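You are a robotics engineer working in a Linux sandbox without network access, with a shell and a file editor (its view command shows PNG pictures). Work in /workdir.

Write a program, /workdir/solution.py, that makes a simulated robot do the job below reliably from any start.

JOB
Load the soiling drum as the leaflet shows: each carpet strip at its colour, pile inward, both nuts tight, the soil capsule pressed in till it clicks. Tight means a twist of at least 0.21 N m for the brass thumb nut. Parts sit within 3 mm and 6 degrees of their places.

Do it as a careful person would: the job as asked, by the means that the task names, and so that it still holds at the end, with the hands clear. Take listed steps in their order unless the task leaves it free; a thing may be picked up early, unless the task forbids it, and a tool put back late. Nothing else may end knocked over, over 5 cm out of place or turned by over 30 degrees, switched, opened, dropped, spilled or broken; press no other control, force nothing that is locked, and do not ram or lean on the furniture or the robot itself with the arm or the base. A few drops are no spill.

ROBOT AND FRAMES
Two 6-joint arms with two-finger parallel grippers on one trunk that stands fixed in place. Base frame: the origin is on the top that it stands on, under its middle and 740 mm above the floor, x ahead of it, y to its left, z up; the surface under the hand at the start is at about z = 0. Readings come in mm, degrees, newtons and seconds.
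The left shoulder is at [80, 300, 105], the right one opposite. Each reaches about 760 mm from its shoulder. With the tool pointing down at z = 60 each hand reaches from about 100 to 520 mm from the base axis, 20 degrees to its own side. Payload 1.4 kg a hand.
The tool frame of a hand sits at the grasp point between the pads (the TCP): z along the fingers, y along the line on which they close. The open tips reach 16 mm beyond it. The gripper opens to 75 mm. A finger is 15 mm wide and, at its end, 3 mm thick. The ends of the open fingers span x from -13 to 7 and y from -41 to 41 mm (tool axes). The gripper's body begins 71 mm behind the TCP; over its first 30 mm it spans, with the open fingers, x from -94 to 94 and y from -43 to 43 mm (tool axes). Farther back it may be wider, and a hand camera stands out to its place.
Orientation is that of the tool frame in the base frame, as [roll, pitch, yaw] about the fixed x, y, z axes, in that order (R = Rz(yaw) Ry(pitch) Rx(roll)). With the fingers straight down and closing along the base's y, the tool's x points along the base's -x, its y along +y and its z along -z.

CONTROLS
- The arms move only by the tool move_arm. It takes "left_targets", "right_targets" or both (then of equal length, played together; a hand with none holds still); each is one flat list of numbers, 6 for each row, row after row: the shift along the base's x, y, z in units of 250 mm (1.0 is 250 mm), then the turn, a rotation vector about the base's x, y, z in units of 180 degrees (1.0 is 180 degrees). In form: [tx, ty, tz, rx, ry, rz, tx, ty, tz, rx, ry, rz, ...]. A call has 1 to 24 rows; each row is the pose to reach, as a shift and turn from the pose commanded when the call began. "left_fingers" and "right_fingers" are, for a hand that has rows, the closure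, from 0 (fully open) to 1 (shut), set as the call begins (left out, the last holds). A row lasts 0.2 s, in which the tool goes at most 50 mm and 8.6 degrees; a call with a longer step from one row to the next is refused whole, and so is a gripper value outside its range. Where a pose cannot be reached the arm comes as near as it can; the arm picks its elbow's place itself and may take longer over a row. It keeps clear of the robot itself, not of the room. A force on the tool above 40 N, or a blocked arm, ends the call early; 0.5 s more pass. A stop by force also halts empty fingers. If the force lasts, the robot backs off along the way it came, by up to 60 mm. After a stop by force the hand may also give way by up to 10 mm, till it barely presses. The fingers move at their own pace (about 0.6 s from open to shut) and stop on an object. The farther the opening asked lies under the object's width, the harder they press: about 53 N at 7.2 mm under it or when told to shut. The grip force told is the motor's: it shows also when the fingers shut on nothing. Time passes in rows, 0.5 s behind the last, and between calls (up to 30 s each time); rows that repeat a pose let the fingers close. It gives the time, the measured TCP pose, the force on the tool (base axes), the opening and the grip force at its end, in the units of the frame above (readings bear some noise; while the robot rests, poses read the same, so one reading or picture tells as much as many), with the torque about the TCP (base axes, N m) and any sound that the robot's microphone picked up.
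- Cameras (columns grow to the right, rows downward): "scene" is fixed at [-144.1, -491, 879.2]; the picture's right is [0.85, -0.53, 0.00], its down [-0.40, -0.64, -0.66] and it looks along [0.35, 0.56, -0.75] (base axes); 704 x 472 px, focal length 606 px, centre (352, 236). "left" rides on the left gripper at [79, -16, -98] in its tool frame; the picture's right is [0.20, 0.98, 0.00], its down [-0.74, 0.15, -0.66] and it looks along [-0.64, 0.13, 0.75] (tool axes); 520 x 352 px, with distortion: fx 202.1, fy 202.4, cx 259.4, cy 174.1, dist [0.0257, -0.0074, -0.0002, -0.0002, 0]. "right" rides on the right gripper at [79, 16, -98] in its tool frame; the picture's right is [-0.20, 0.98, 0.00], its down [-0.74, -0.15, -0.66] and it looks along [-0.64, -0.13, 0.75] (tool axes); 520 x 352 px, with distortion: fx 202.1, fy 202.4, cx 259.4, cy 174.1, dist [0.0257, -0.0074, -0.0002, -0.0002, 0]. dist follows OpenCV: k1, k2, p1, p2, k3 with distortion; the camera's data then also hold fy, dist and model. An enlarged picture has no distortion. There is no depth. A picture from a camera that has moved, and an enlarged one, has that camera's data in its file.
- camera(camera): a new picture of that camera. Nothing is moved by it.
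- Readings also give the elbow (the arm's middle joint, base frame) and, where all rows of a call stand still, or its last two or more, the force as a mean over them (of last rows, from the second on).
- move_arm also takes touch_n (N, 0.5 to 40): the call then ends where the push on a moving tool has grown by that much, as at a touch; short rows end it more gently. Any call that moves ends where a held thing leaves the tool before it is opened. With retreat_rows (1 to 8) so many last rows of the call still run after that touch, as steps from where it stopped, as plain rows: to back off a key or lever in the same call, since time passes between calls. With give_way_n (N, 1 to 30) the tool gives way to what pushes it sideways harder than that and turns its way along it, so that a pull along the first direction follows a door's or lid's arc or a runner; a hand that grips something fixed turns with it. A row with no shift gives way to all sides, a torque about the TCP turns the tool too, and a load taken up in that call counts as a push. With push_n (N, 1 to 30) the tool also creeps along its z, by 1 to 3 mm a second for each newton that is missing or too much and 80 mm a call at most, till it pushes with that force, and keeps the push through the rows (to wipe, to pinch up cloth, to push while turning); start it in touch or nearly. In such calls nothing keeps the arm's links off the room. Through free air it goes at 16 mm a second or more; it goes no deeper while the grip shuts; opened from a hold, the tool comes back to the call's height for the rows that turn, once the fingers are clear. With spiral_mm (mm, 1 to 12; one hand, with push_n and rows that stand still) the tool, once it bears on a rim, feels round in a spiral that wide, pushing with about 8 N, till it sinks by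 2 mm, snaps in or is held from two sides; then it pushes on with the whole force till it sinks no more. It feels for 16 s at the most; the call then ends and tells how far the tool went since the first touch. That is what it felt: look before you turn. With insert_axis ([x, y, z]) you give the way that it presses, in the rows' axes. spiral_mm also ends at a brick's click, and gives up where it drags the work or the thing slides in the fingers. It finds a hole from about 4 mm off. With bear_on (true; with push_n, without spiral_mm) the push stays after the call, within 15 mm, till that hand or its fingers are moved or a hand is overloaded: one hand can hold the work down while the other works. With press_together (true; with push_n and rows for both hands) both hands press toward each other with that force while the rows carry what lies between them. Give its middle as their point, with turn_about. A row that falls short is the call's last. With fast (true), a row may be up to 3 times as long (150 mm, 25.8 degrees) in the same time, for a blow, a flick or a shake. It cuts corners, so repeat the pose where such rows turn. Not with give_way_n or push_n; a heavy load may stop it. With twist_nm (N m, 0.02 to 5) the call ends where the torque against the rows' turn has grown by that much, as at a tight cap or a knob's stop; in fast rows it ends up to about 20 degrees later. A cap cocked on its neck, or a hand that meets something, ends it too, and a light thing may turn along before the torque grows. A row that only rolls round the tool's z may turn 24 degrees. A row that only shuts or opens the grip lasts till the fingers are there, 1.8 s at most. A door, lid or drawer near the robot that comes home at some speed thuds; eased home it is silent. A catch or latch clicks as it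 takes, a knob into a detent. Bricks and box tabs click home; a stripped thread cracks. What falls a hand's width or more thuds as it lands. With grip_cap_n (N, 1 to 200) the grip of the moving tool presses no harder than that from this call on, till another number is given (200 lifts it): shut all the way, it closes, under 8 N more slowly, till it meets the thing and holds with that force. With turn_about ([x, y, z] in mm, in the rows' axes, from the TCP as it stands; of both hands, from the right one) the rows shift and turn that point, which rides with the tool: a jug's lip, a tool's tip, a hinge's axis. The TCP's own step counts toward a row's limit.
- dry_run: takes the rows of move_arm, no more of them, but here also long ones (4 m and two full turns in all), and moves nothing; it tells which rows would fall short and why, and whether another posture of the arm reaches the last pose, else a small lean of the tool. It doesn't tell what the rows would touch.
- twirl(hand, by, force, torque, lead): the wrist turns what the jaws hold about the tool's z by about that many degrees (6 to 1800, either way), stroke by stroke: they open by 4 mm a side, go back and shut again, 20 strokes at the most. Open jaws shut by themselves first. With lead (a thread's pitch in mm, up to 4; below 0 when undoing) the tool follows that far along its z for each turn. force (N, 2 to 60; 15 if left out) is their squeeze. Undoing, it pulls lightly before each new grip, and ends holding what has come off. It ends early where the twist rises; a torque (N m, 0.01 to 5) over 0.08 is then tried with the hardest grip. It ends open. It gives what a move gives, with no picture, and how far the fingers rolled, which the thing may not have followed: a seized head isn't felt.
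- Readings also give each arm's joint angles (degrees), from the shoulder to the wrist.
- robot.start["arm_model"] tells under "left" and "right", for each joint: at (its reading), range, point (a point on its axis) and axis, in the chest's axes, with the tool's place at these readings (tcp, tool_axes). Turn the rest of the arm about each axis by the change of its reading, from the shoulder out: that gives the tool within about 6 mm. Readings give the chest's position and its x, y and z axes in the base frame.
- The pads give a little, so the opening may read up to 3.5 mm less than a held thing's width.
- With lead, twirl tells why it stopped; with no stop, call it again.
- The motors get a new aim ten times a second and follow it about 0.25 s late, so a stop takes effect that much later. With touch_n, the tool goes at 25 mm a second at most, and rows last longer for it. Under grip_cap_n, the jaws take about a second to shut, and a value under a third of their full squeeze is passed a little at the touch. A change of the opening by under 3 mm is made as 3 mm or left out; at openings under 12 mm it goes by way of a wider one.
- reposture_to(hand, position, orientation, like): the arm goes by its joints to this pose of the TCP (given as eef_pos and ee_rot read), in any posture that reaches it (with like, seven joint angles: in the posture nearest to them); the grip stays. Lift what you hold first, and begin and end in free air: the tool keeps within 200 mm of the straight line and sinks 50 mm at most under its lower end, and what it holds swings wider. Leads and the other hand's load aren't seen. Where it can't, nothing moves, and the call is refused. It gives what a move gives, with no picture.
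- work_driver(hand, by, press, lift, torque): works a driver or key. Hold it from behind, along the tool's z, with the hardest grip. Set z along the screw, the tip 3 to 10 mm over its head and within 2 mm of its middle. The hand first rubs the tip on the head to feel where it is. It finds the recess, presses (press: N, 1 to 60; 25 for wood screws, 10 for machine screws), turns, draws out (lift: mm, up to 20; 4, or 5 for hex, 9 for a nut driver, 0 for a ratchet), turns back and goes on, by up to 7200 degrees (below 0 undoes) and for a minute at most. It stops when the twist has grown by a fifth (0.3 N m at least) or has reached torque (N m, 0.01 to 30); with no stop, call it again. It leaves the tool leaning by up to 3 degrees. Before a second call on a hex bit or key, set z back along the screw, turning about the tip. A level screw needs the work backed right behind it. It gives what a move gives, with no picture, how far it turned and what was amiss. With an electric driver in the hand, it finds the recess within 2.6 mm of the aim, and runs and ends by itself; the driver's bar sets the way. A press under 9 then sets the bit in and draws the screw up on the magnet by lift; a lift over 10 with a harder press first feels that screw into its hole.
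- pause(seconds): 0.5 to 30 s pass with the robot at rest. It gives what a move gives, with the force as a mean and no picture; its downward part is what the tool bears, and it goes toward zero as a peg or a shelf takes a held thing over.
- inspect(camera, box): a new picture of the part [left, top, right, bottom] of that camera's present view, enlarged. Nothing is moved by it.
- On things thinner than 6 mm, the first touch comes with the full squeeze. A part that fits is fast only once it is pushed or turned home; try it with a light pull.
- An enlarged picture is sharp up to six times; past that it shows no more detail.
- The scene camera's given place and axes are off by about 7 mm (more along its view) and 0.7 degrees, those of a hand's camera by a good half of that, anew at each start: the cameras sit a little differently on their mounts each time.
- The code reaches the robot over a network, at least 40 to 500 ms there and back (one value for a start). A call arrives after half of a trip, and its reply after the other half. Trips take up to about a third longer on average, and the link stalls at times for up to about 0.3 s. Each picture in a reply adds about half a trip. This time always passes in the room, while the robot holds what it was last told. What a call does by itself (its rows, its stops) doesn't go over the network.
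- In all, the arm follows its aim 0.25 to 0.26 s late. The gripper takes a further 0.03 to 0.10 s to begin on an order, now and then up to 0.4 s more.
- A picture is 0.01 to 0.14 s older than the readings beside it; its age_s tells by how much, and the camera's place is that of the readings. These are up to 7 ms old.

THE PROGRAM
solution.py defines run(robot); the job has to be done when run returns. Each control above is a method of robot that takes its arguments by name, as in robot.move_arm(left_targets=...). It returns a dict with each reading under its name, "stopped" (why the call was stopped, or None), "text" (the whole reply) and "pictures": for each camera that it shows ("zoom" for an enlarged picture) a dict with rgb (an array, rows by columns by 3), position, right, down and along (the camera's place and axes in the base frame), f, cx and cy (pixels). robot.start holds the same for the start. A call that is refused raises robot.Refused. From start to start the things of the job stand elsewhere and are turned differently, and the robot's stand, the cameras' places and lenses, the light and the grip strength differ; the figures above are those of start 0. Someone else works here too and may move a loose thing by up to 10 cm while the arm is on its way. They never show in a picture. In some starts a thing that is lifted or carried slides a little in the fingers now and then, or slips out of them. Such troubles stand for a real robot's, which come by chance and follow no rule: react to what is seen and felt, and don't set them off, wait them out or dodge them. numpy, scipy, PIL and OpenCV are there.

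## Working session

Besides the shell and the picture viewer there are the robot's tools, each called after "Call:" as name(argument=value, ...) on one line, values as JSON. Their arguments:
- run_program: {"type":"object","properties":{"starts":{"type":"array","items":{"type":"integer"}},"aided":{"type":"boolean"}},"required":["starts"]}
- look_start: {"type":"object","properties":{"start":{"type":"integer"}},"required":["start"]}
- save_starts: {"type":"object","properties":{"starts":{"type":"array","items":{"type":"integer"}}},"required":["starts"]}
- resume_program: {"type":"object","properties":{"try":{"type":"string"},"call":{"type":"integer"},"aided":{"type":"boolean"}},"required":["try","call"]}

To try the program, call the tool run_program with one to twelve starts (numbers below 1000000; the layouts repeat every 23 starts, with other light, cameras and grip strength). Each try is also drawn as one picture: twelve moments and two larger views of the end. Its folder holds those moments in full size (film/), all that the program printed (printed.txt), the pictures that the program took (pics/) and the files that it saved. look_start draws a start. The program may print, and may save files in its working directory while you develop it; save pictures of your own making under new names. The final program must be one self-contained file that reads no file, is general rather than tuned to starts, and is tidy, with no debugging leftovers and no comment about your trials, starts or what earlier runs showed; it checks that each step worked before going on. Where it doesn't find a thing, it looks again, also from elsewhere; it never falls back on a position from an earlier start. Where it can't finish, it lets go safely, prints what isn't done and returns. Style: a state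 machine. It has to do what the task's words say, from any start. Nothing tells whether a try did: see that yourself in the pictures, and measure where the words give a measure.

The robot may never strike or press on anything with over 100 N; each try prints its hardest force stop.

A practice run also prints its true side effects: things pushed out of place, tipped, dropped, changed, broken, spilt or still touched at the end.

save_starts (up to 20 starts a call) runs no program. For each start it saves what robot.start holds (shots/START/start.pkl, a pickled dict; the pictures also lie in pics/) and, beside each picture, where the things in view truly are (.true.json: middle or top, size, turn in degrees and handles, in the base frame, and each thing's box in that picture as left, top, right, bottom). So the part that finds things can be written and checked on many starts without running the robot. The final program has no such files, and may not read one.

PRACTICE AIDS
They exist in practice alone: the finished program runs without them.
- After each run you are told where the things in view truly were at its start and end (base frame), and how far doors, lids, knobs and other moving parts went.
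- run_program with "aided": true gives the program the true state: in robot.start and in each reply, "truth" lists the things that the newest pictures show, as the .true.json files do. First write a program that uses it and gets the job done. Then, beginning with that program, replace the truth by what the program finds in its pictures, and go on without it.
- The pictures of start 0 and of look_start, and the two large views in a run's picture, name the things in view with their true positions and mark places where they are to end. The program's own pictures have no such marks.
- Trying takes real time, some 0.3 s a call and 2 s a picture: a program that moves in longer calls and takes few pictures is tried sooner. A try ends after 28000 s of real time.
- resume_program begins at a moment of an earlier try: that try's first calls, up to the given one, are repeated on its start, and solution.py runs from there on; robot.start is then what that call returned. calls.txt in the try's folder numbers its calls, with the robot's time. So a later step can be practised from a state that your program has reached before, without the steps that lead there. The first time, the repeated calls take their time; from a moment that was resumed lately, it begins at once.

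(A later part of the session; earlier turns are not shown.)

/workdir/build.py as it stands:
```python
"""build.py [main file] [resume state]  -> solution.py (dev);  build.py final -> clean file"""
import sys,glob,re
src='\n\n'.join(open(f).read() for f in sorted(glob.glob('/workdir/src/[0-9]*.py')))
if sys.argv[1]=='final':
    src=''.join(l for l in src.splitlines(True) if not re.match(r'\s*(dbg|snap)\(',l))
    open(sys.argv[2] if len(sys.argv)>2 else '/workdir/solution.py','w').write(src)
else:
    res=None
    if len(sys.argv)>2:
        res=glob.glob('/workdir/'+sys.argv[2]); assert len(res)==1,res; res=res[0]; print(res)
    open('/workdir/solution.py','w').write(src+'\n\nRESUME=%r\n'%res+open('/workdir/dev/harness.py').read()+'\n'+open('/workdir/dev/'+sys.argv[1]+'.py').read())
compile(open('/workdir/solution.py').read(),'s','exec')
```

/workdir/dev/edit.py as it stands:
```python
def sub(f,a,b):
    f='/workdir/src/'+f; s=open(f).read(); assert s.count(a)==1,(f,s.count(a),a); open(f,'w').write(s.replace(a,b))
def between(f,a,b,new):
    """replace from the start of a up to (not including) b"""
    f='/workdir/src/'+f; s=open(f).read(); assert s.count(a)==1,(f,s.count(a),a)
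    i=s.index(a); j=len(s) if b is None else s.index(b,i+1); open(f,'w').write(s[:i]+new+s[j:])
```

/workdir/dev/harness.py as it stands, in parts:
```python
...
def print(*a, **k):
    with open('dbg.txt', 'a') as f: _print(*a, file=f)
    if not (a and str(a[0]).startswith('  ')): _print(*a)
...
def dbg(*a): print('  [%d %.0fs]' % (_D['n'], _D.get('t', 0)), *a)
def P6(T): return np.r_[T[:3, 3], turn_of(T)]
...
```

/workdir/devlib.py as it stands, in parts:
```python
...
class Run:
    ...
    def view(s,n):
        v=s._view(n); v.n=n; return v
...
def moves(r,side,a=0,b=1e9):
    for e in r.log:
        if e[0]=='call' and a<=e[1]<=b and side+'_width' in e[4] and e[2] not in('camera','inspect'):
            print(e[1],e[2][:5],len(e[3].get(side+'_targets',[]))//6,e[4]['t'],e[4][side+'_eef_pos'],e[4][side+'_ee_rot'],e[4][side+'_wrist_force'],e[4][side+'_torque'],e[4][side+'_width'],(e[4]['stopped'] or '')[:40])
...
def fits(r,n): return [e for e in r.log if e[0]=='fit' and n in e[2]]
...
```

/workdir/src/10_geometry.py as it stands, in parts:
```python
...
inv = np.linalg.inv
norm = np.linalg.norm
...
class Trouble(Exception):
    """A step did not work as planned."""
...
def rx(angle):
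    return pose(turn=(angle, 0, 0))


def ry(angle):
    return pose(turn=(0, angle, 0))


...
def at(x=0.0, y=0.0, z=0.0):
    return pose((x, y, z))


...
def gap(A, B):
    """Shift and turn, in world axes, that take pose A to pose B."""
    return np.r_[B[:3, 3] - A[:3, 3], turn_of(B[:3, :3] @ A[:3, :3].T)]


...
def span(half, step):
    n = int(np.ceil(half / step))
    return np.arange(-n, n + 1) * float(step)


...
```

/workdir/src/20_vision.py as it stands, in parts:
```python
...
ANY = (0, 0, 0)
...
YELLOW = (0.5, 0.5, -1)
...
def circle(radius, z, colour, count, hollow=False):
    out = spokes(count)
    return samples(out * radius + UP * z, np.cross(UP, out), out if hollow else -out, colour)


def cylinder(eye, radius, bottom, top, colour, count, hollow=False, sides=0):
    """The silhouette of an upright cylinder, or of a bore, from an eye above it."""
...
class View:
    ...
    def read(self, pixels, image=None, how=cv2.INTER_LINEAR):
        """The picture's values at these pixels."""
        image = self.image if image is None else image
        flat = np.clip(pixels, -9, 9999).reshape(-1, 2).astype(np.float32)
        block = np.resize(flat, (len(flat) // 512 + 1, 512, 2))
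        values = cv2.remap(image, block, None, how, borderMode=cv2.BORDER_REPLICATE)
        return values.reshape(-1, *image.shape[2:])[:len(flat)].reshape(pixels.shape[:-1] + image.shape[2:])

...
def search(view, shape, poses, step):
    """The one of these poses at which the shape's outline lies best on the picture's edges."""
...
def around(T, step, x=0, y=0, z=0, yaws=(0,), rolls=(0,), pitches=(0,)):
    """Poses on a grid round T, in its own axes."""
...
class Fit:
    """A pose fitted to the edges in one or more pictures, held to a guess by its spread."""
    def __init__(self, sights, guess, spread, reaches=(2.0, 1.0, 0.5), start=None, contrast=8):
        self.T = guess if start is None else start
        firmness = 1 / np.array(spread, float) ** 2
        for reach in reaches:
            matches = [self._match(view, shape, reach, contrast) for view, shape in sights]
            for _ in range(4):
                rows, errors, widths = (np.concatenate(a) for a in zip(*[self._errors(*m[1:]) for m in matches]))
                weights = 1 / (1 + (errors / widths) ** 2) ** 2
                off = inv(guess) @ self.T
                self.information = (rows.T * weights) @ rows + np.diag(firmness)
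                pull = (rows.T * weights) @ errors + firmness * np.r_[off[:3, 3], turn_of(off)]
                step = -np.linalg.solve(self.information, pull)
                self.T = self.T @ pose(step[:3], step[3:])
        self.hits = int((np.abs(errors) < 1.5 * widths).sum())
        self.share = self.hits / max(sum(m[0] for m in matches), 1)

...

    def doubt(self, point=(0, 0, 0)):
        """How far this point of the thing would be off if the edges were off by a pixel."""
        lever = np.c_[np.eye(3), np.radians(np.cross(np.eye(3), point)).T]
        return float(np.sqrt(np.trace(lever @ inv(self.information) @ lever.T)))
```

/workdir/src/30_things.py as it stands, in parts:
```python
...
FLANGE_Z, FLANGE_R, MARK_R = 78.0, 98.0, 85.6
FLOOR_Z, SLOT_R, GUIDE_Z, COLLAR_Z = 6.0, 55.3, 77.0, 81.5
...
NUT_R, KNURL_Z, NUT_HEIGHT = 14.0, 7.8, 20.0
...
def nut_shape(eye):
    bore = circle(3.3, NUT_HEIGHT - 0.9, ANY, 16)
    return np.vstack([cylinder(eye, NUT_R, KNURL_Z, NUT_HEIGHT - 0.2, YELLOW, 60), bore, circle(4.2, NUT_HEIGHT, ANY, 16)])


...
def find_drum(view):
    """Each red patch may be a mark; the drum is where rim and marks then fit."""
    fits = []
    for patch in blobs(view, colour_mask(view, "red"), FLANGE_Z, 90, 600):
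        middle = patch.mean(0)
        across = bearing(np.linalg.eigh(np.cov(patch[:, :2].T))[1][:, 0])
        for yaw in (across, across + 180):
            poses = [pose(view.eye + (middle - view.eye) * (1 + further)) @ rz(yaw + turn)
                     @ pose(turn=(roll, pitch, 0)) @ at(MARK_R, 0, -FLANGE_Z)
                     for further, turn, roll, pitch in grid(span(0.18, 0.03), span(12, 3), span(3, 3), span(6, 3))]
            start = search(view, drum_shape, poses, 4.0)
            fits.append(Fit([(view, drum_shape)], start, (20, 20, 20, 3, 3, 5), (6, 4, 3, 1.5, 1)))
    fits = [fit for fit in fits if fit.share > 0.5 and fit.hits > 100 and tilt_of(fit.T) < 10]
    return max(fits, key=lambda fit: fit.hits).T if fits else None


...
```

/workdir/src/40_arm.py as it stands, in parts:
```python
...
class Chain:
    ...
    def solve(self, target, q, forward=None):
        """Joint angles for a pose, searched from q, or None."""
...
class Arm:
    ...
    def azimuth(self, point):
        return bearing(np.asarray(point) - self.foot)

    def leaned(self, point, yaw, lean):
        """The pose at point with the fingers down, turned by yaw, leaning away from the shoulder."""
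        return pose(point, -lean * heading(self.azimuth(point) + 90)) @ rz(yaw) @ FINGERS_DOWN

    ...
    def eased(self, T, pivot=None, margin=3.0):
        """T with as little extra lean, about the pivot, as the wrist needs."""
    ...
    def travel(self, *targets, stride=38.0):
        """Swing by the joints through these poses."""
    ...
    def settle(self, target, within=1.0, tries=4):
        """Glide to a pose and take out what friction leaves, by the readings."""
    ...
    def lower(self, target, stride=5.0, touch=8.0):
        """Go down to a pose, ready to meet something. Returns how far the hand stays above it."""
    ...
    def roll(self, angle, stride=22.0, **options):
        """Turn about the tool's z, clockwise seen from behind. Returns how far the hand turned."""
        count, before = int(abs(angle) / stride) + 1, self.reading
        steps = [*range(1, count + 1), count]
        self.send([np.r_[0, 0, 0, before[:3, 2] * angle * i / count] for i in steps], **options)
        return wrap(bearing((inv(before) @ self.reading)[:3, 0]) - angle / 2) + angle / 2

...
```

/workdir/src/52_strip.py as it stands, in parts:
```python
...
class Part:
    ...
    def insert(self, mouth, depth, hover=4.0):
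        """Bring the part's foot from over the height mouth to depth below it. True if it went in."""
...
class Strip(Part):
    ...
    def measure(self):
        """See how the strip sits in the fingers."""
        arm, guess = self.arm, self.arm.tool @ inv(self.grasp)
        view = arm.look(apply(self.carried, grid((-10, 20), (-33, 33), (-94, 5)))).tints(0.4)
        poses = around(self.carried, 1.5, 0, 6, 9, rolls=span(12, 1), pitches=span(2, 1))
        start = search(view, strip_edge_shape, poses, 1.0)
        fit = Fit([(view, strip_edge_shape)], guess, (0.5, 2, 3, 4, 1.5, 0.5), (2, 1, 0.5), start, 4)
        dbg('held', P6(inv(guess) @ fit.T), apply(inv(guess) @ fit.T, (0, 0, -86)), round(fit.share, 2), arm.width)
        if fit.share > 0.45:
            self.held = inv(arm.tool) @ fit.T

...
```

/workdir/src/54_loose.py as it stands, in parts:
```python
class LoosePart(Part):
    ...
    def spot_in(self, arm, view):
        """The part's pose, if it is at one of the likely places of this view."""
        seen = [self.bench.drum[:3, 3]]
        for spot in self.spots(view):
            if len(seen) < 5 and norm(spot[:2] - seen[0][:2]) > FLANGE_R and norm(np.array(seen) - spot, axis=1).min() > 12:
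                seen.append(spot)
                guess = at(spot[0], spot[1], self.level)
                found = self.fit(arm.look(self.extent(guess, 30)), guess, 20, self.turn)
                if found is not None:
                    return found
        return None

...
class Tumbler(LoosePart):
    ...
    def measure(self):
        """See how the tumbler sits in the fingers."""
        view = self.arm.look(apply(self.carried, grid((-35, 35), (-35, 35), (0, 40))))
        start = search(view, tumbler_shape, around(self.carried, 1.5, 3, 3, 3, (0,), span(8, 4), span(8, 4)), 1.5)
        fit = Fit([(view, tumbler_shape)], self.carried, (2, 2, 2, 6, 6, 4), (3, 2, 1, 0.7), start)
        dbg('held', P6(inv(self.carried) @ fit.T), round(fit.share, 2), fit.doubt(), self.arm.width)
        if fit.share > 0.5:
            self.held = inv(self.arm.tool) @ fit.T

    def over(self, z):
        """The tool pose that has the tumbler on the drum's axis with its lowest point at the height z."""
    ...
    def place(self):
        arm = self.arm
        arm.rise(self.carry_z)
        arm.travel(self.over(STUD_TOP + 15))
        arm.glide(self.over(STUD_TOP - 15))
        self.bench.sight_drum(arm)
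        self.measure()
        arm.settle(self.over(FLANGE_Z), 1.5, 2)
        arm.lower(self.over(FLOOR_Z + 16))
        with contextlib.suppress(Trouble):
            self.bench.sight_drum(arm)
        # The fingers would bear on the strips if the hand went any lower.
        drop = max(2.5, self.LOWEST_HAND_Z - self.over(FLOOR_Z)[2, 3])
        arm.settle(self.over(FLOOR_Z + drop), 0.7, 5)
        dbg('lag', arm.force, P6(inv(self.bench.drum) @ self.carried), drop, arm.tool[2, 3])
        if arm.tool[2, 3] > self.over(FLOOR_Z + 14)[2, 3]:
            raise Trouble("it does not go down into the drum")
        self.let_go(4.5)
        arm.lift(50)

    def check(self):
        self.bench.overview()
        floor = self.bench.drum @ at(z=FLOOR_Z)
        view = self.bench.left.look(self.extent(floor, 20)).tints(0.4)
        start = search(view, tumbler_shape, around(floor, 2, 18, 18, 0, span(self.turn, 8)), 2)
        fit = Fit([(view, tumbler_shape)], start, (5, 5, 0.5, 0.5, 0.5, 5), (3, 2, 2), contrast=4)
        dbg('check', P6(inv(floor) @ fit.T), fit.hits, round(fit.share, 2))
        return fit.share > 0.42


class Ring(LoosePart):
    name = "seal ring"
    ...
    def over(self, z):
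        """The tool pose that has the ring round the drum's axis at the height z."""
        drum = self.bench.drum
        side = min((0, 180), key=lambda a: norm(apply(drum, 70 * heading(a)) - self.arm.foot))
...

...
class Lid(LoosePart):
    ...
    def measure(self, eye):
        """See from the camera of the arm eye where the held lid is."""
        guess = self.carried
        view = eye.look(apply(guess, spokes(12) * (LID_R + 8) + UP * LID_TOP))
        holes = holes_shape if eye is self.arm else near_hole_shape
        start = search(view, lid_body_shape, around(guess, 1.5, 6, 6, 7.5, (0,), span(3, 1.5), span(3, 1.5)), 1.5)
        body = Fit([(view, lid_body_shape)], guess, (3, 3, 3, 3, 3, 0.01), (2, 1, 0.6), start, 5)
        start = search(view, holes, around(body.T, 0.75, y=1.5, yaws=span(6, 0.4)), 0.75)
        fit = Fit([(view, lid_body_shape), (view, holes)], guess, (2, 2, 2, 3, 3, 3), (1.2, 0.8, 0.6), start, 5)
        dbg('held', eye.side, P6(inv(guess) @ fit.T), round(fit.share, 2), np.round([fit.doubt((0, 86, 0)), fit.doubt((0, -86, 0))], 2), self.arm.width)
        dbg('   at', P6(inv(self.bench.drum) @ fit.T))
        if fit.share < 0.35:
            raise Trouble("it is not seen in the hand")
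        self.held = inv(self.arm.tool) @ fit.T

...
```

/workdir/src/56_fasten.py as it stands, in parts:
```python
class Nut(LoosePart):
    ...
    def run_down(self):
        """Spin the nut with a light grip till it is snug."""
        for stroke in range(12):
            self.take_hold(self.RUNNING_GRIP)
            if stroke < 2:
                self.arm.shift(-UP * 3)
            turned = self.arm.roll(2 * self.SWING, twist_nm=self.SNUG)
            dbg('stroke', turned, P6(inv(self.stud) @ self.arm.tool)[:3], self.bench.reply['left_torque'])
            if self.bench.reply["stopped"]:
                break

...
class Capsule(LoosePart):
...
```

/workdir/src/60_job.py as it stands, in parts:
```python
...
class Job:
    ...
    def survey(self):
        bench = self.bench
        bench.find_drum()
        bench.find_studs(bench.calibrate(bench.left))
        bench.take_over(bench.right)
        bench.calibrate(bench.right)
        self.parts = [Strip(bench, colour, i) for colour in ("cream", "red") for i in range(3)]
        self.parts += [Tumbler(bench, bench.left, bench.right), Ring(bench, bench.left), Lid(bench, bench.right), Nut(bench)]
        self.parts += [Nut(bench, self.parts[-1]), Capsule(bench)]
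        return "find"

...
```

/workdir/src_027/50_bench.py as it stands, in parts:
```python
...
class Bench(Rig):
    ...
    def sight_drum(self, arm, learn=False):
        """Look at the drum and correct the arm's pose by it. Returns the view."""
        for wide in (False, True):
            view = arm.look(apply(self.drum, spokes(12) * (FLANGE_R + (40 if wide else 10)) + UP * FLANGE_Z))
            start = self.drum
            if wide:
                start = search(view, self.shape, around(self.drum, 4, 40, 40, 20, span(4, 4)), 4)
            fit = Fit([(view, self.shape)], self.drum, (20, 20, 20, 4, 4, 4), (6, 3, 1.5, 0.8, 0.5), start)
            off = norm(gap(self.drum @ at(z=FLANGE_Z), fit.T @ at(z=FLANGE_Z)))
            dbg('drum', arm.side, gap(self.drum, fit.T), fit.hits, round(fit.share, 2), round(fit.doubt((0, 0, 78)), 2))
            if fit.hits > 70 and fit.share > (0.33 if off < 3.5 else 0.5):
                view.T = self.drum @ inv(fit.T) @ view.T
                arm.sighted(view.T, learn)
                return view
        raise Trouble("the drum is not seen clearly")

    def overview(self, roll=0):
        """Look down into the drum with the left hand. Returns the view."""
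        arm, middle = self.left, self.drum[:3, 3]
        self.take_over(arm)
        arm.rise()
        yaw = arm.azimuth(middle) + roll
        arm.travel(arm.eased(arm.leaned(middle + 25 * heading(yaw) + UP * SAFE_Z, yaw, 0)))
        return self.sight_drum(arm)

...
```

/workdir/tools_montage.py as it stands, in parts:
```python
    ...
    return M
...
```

```bash
cd /workdir && rm -rf src_036 && cp -r src src_036 && python3 - <<'E'
import sys; sys.path.insert(0,'dev'); from edit import *
sub('50_bench.py','''        """Look at the drum and correct the arm's pose by it. Returns the view."""
        for wide''','''        """Look at the drum and correct the arm's pose by it. Returns the view."""
        expected = [self.drum]
        for wide''')
sub('50_bench.py','''            off = norm(gap(self.drum @ at(z=FLANGE_Z), fit.T @ at(z=FLANGE_Z)))
''','''            off = min(norm(gap(T @ at(z=FLANGE_Z), fit.T @ at(z=FLANGE_Z))) for T in expected)
            expected.append(fit.T)
''')
between('52_strip.py','        poses = around(self.carried, 1.5, 0, 6, 9',"        dbg('held'",'''        fits = []
        for middle, y, z, turn in ((guess @ at(z=1.5), 3, 4.5, 3), (self.carried, 6, 9, 12)):
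            start = search(view, strip_edge_shape, around(middle, 1.5, 0, y, z, (0,), span(turn, 1), span(2, 1)), 1.0)
            fits.append(Fit([(view, strip_edge_shape)], guess, (0.5, 2, 3, 4, 1.5, 0.5), (2, 1, 0.5), start, 4))
        as_gripped, slid = fits
        fit = slid if slid.share > as_gripped.share + 0.1 else as_gripped
''')
between('54_loose.py','''        with contextlib.suppress(Trouble):
            self.bench.sight_drum(arm)''',"        dbg('lag', arm.force, P6(inv(self.bench.drum) @ self.carried), drop",'''        self.bench.sight_drum(arm)
        # The fingers would bear on the strips if the hand went any lower.
        drop = max(2.5, self.LOWEST_HAND_Z - self.over(FLOOR_Z)[2, 3])
        for _ in range(4):
            arm.settle(self.over(FLOOR_Z + drop), 0.8, 3)
            dbg('believed', arm.force, P6(inv(self.bench.drum) @ self.carried))
            with contextlib.suppress(Trouble):
                self.bench.sight_drum(arm)
            if norm(gap(self.bench.drum, self.carried)[:2]) < 1.1:
                break
''')
sub('54_loose.py','''        dbg('check', P6(inv(floor) @ fit.T), fit.hits, round(fit.share, 2))
        return fit.share > 0.42
''','''        dbg('check', P6(inv(floor) @ fit.T), fit.hits, round(fit.share, 2))
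        if fit.share > 0.42 and norm(gap(floor, fit.T)[:2]) > 4:
            raise Trouble("it lies off the drum's middle")
        return fit.share > 0.42
''')
E
sed -n '/    def place(self):/,/^class Ring/p' src/54_loose.py | head -50; sed -n '/def measure/,/def place/p' src/52_strip.py; cat dev/edit.py
```

```text
    def place(self):
        arm = self.arm
        arm.rise(self.carry_z)
        arm.travel(self.over(STUD_TOP + 15))
        arm.glide(self.over(STUD_TOP - 15))
        self.bench.sight_drum(arm)
        self.measure()
        arm.settle(self.over(FLANGE_Z), 1.5, 2)
        arm.lower(self.over(FLOOR_Z + 16))
        self.bench.sight_drum(arm)
        # The fingers would bear on the strips if the hand went any lower.
        drop = max(2.5, self.LOWEST_HAND_Z - self.over(FLOOR_Z)[2, 3])
        for _ in range(4):
            arm.settle(self.over(FLOOR_Z + drop), 0.8, 3)
            dbg('believed', arm.force, P6(inv(self.bench.drum) @ self.carried))
            with contextlib.suppress(Trouble):
                self.bench.sight_drum(arm)
            if norm(gap(self.bench.drum, self.carried)[:2]) < 1.1:
                break
        dbg('lag', arm.force, P6(inv(self.bench.drum) @ self.carried), drop, arm.tool[2, 3])
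        if arm.tool[2, 3] > self.over(FLOOR_Z + 14)[2, 3]:
            raise Trouble("it does not go down into the drum")
        self.let_go(4.5)
        arm.lift(50)

    def check(self):
        self.bench.overview()
        floor = self.bench.drum @ at(z=FLOOR_Z)
        view = self.bench.left.look(self.extent(floor, 20)).tints(0.4)
        start = search(view, tumbler_shape, around(floor, 2, 18, 18, 0, span(self.turn, 8)), 2)
        fit = Fit([(view, tumbler_shape)], start, (5, 5, 0.5, 0.5, 0.5, 5), (3, 2, 2), contrast=4)
        dbg('check', P6(inv(floor) @ fit.T), fit.hits, round(fit.share, 2))
        if fit.share > 0.42 and norm(gap(floor, fit.T)[:2]) > 4:
            raise Trouble("it lies off the drum's middle")
        return fit.share > 0.42


class Ring(LoosePart):
    def place(self):
        arm = self.arm
        arm.rise(self.carry_z)
        arm.travel(arm.drawn_in(270), self.over(STUD_TOP + 18))
        self.bench.sight_drum(arm)
        self.measure()
        arm.settle(self.over(STUD_TOP + 8))
        arm.settle(self.over(97))
        self.bench.sight_drum(arm)
        self.measure()
        arm.settle(self.over(COLLAR_Z + 5), 0.6, 3)
        dbg('aim', P6(inv(self.bench.drum) @ self.carried))
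    def measure(self):
        """See how the strip sits in the fingers."""
        arm, guess = self.arm, self.arm.tool @ inv(self.grasp)
        view = arm.look(apply(self.carried, grid((-10, 20), (-33, 33), (-94, 5)))).tints(0.4)
        fits = []
        for middle, y, z, turn in ((guess @ at(z=1.5), 3, 4.5, 3), (self.carried, 6, 9, 12)):
            start = search(view, strip_edge_shape, around(middle, 1.5, 0, y, z, (0,), span(turn, 1), span(2, 1)), 1.0)
            fits.append(Fit([(view, strip_edge_shape)], guess, (0.5, 2, 3, 4, 1.5, 0.5), (2, 1, 0.5), start, 4))
        as_gripped, slid = fits
        fit = slid if slid.share > as_gripped.share + 0.1 else as_gripped
        dbg('held', P6(inv(guess) @ fit.T), apply(inv(guess) @ fit.T, (0, 0, -86)), round(fit.share, 2), arm.width)
        if fit.share > 0.45:
            self.held = inv(arm.tool) @ fit.T

    def place(self):
def sub(f,a,b):
    f='/workdir/src/'+f; s=open(f).read(); assert s.count(a)==1,(f,s.count(a),a); open(f,'w').write(s.replace(a,b))
def between(f,a,b,new):
    """replace from the start of a up to (not including) b"""
    f='/workdir/src/'+f; s=open(f).read(); assert s.count(a)==1,(f,s.count(a),a)
    i=s.index(a); j=len(s) if b is None else s.index(b,i+1); open(f,'w').write(s[:i]+new+s[j:])
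```

```bash
cd /workdir && grep -v "every row\|would fall\|stops so far" runs/035_start119/dbg.txt | sed -n '/== find red strip 1/,$p' | head -50 | cut -c1-220; python3 -c "
from devlib import *
r=Run('035_start119'); moves(r,'left',120,135)"
```

```text
  [125 228s] == find red strip 1
  [128 233s] strip [-1.48 -0.03 -0.04  0.17  1.39 -0.04] 1.0 red
  [128 233s] == pick red strip 1
  [135 246s] take red strip 1 9.8 [-0.22  0.63 -0.72  0.09 -0.13  0.02]
  [136 248s] == place red strip 1
   [138] stopped: stopped in row 7 (left hand): the held thing left the tool; the commanded pose is now the measured one
   [138] heard: thud
   [138] stopped in row 7 (left hand): the held thing left the tool; the commanded pose is now the measured one
red strip 1, place: the left arm was stopped on its way
  [138 252s] == recover red strip 1
  [141 257s] == check red strip 1
  [144 261s] drum left [ 0.9   0.31 -0.16  0.   -0.08  0.1 ] 157 0.93 0.22
  [145 261s] check [ 0.97  0.1  -1.01  0.02 -0.    0.22] 0.3888888888888889 None
red strip 1, check: it is not in its place
  [146 264s] == mend red strip 1
  [146 264s] == find red strip 1
  [149 268s] strip [ 0.  0.  0.  0.  0. -0.] 0.0 None
  [151 271s] strip [ 0.  0.  0.  0. -0.  0.] 0.0 None
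  [153 274s] strip [ 6.95 -5.35 -0.   -0.04 -0.31 -1.07] 0.10714285714285714 None
red strip 1, find: it is not in the rack
  [153 274s] == recover red strip 1
  [155 277s] == check red strip 1
  [158 282s] drum left [ 0.42 -0.14 -0.07 -0.03 -0.04 -0.  ] 154 0.93 0.23
  [159 282s] check [ 0.75 -0.   -3.3   0.01 -0.    0.16] 0.3888888888888889 None
red strip 1, check: it is not in its place
  [160 284s] == mend red strip 1
  [160 284s] == find red strip 1
  [163 288s] strip [0. 0. 0. 0. 0. 0.] 0.0 None
  [165 291s] strip [ 0.  0.  0. -0. -0. -0.] 0.0 None
  [167 294s] strip [ 7.43 -4.52 -0.   -0.02 -0.34 -1.19] 0.10714285714285714 None
red strip 1, find: it is not in the rack
  [167 294s] == recover red strip 1
  [169 297s] == check red strip 1
  [172 302s] drum left [ 0.84  0.27 -0.22  0.03 -0.08 -0.01] 154 0.93 0.25
  [173 302s] check [ 0.71 -0.   -3.08  0.01 -0.    0.12] 0.3333333333333333 None
red strip 1, check: it is not in its place
  [174 304s] == mend red strip 1
  [174 304s] == find red strip 1
  [177 309s] strip [ 0.  0.  0.  0. -0.  0.] 0.0 None
  [179 311s] strip [ 0.  0.  0. -0. -0. -0.] 0.0 None
  [181 314s] strip [ 6.93 -4.35 -0.   -0.   -0.32 -1.02] 0.10714285714285714 None
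red strip 1, find: it is not in the rack
  [181 314s] == stop red strip 1
Not done: red strip 1, red strip 2, red strip 3, tumbler, seal ring, lid, thumb nut 1, thumb nut 2, soil capsule
real 370 s cpu 10 s calls 182 robot 317 s
120 move_ 9 221.3 [263.9, 68.3, 97.0] [-176.8, 12.1, 149.7] [-0.3, -0.6, 0.2] [0.02, 0.0, 0.0] 9.6 
121 move_ 5 223.3 [263.8, 67.8, 96.9] [-176.6, 12.2, 149.8] [0.2, 0.3, 0.3] [0.01, 0.04, -0.01] 17.6 
122 move_ 4 225.0 [264.0, 68.1, 139.8] [-176.7, 12.1, 149.8] [-0.1, 0.2, -0.6] [-0.01, -0.02, -0.01] 17.6 
125 move_ 2 227.5 [263.7, 69.4, 160.1] [-176.6, 12.2, 149.8] [-1.0, 0.4, -0.2] [-0.03, 0.01, 0.0] 17.6 
126 move_ 11 230.6 [404.6, 375.6, 163.4] [-176.6, 10.4, 179.6] [-0.8, -0.3, 0.1] [0.04, 0.01, 0.02] 17.6 
127 move_ 5 232.7 [404.4, 375.8, 164.0] [-176.3, 10.3, 179.8] [-0.3, 0.5, -0.3] [0.02, 0.01, 0.04] 32.4 
129 move_ 14 236.9 [406.7, 374.1, 130.4] [178.2, 18.5, 89.1] [-0.1, 0.0, -0.3] [-0.03, 0.03, 0.0] 32.4 
130 move_ 3 238.4 [404.9, 374.6, 108.8] [178.8, 18.9, 89.4] [0.9, -0.1, 1.1] [0.0, 0.03, 0.01] 32.4 
131 move_ 2 239.7 [403.8, 375.6, 107.1] [179.6, 19.1, 89.7] [-1.4, -0.6, 0.0] [0.05, 0.0, 0.01] 32.4 
132 move_ 5 241.6 [404.6, 376.7, 89.9] [179.3, 19.1, 89.7] [-0.7, 0.5, -0.3] [-0.04, 0.01, 0.01] 32.4 
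133 move_ 2 242.9 [404.9, 376.2, 90.0] [178.9, 19.1, 89.5] [0.9, 0.2, 0.8] [0.01, -0.01, -0.03] 32.4 
134 move_ 2 244.2 [404.9, 376.2, 90.0] [178.9, 19.1, 89.5] [1.4, 0.1, 0.0] [0.0, 0.01, -0.02] 32.4 
135 move_ 5 246.2 [405.0, 375.8, 90.8] [179.0, 18.9, 89.5] [-0.9, 0.3, 0.0] [0.01, 0.02, -0.01] 9.8 
```

```bash
cd /workdir && python3 - <<'E'
import sys; sys.path.insert(0,'dev'); from edit import *
sub('54_loose.py','''        arm.lower(self.over(FLOOR_Z + 16))
        self.bench.sight_drum(arm)
''','''        arm.lower(self.over(FLOOR_Z + 16))
        self.bench.glance(arm)
''')
sub('54_loose.py','''            with contextlib.suppress(Trouble):
                self.bench.sight_drum(arm)
''','''            self.bench.glance(arm)
''')
sub('50_bench.py','''    def overview(self, roll=0):''','''    def glance(self, arm):
        """Correct the arm's pose by the drum if enough of that is in view."""
        with contextlib.suppress(Trouble):
            self.sight_drum(arm)

    def overview(self):''')
sub('50_bench.py','''        yaw = arm.azimuth(middle) + roll
        arm.travel(arm.eased(arm.leaned(middle + 25''','''        yaw = arm.azimuth(middle)
        arm.travel(arm.eased(arm.leaned(middle + 25''')
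E
cat > dev/lint.py <<'E'
import ast,sys,re,collections
f=sys.argv[1]; src=open(f).read(); tree=ast.parse(src)
names=collections.Counter(n.id for n in ast.walk(tree) if isinstance(n,ast.Name) and isinstance(n.ctx,ast.Load))
attrs=collections.Counter(n.attr for n in ast.walk(tree) if isinstance(n,ast.Attribute) and isinstance(n.ctx,ast.Load))
strs={n.value for n in ast.walk(tree) if isinstance(n,ast.Constant) and isinstance(n.value,str)}
def defs(body):
    for n in body:
        if isinstance(n,(ast.FunctionDef,ast.ClassDef)): yield n.name
        elif isinstance(n,ast.Assign):
            for t in n.targets:
                for m in ast.walk(t):
                    if isinstance(m,ast.Name): yield m.id
        elif isinstance(n,(ast.Import,ast.ImportFrom)):
            for a in n.names: yield (a.asname or a.name)
for d in defs(tree.body):
    if not names[d] and d!='run': print('unused global',d)
for c in tree.body:
    if isinstance(c,ast.ClassDef):
        for d in defs(c.body):
            if not attrs[d] and not names[d] and d not in strs and not d.startswith('__'): print('unused member',c.name,d)
for n in ast.walk(tree):
    if isinstance(n,ast.Attribute) and isinstance(n.ctx,ast.Store) and not attrs[n.attr]: print('attr never read',n.attr,n.lineno)
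    if isinstance(n,ast.FunctionDef):
        st={m.id for m in ast.walk(n) if isinstance(m,ast.Name) and isinstance(m.ctx,ast.Store)}|{a.arg for a in n.args.args}
        ld={m.id for m in ast.walk(n) if isinstance(m,ast.Name) and isinstance(m.ctx,ast.Load)}
        u=st-ld-{'_','self','eye'}
        if u: print('unused local',n.name,n.lineno,u)
for i,l in enumerate(src.splitlines(),1):
    if len(l)>120: print('long',i,len(l),l.strip()[:60])
    if re.search(r'dbg|snap\(|P6',l): print('debug',i,l)
print(len(src.splitlines()),'lines')
E
python3 build.py final v/final.py; python3 dev/lint.py v/final.py; grep -n "\brx\b\|BLUE\|PALE" src/*.py dev/*.py devlib.py | cut -c1-100
```

```text
unused global rx
unused global BLUE
unused global PALE
unused member Fit doubt
unused local spots 1298 {'view'}
unused local run_down 1795 {'turned'}
long 506 123 return np.vstack([cylinder(eye, NUT_R, KNURL_Z, NUT_HEIGHT -
long 1325 124 if len(seen) < 5 and norm(spot[:2] - seen[0][:2]) > FLANGE_R
long 1984 125 self.parts += [Tumbler(bench, bench.left, bench.right), Ring
2050 lines
src/10_geometry.py:32:def rx(angle):
src/20_vision.py:11:BLUE = (-1, 0, 1)
src/20_vision.py:13:PALE = (0.33, 0.33, 0.33)
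```

```bash
cd /workdir && python3 - <<'E'
import sys,re,glob; sys.path.insert(0,'dev'); from edit import *
between('10_geometry.py','def rx(angle)','def ry(','')
sub('20_vision.py','BLUE = (-1, 0, 1)\n','')
sub('20_vision.py','PALE = (0.33, 0.33, 0.33)\n','')
between('20_vision.py','\n    def doubt(',None,'')
sub('20_vision.py','self.information = (rows.T','information = (rows.T')
sub('20_vision.py','np.linalg.solve(self.information, pull)','np.linalg.solve(information, pull)')
sub('50_bench.py',', round(fit.doubt((0, 0, 78)), 2))',')')
sub('54_loose.py',' np.round([fit.doubt((0, 86, 0)), fit.doubt((0, -86, 0))], 2),','')
for f in glob.glob('src/*.py'):
    s=open(f).read(); open(f,'w').write(s.replace(' fit.doubt(),',''))
sub('56_fasten.py','''            turned = self.arm.roll(2 * self.SWING, twist_nm=self.SNUG)
            dbg('stroke', turned, P6''','''            self.arm.roll(2 * self.SWING, twist_nm=self.SNUG)
            dbg('stroke', P6''')
sub('30_things.py','''    bore = circle(3.3, NUT_HEIGHT - 0.9, ANY, 16)
    return np.vstack([cylinder(eye, NUT_R, KNURL_Z, NUT_HEIGHT - 0.2, YELLOW, 60), bore, circle(4.2, NUT_HEIGHT, ANY, 16)])
''','''    knurl = cylinder(eye, NUT_R, KNURL_Z, NUT_HEIGHT - 0.2, YELLOW, 60)
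    return np.vstack([knurl, circle(3.3, NUT_HEIGHT - 0.9, ANY, 16), circle(4.2, NUT_HEIGHT, ANY, 16)])
''')
sub('54_loose.py','''            if len(seen) < 5 and norm(spot[:2] - seen[0][:2]) > FLANGE_R and norm(np.array(seen) - spot, axis=1).min() > 12:
''','''            fresh = norm(spot[:2] - seen[0][:2]) > FLANGE_R and norm(np.array(seen) - spot, axis=1).min() > 12
            if fresh and len(seen) < 5:
''')
sub('60_job.py','''        self.parts = [Strip(bench, colour, i) for colour in ("cream", "red") for i in range(3)]
        self.parts += [Tumbler(bench, bench.left, bench.right), Ring(bench, bench.left), Lid(bench, bench.right), Nut(bench)]
        self.parts += [Nut(bench, self.parts[-1]), Capsule(bench)]
''','''        strips = [Strip(bench, colour, i) for colour in ("cream", "red") for i in range(3)]
        nut = Nut(bench)
        self.parts = [*strips, Tumbler(bench, bench.left, bench.right), Ring(bench, bench.left),
                      Lid(bench, bench.right), nut, Nut(bench, nut), Capsule(bench)]
''')
E
grep -n doubt src/*.py; python3 build.py final v/final.py; python3 dev/lint.py v/final.py; python3 build.py all
```

```text
unused local spots 1287 {'view'}
2041 lines
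```

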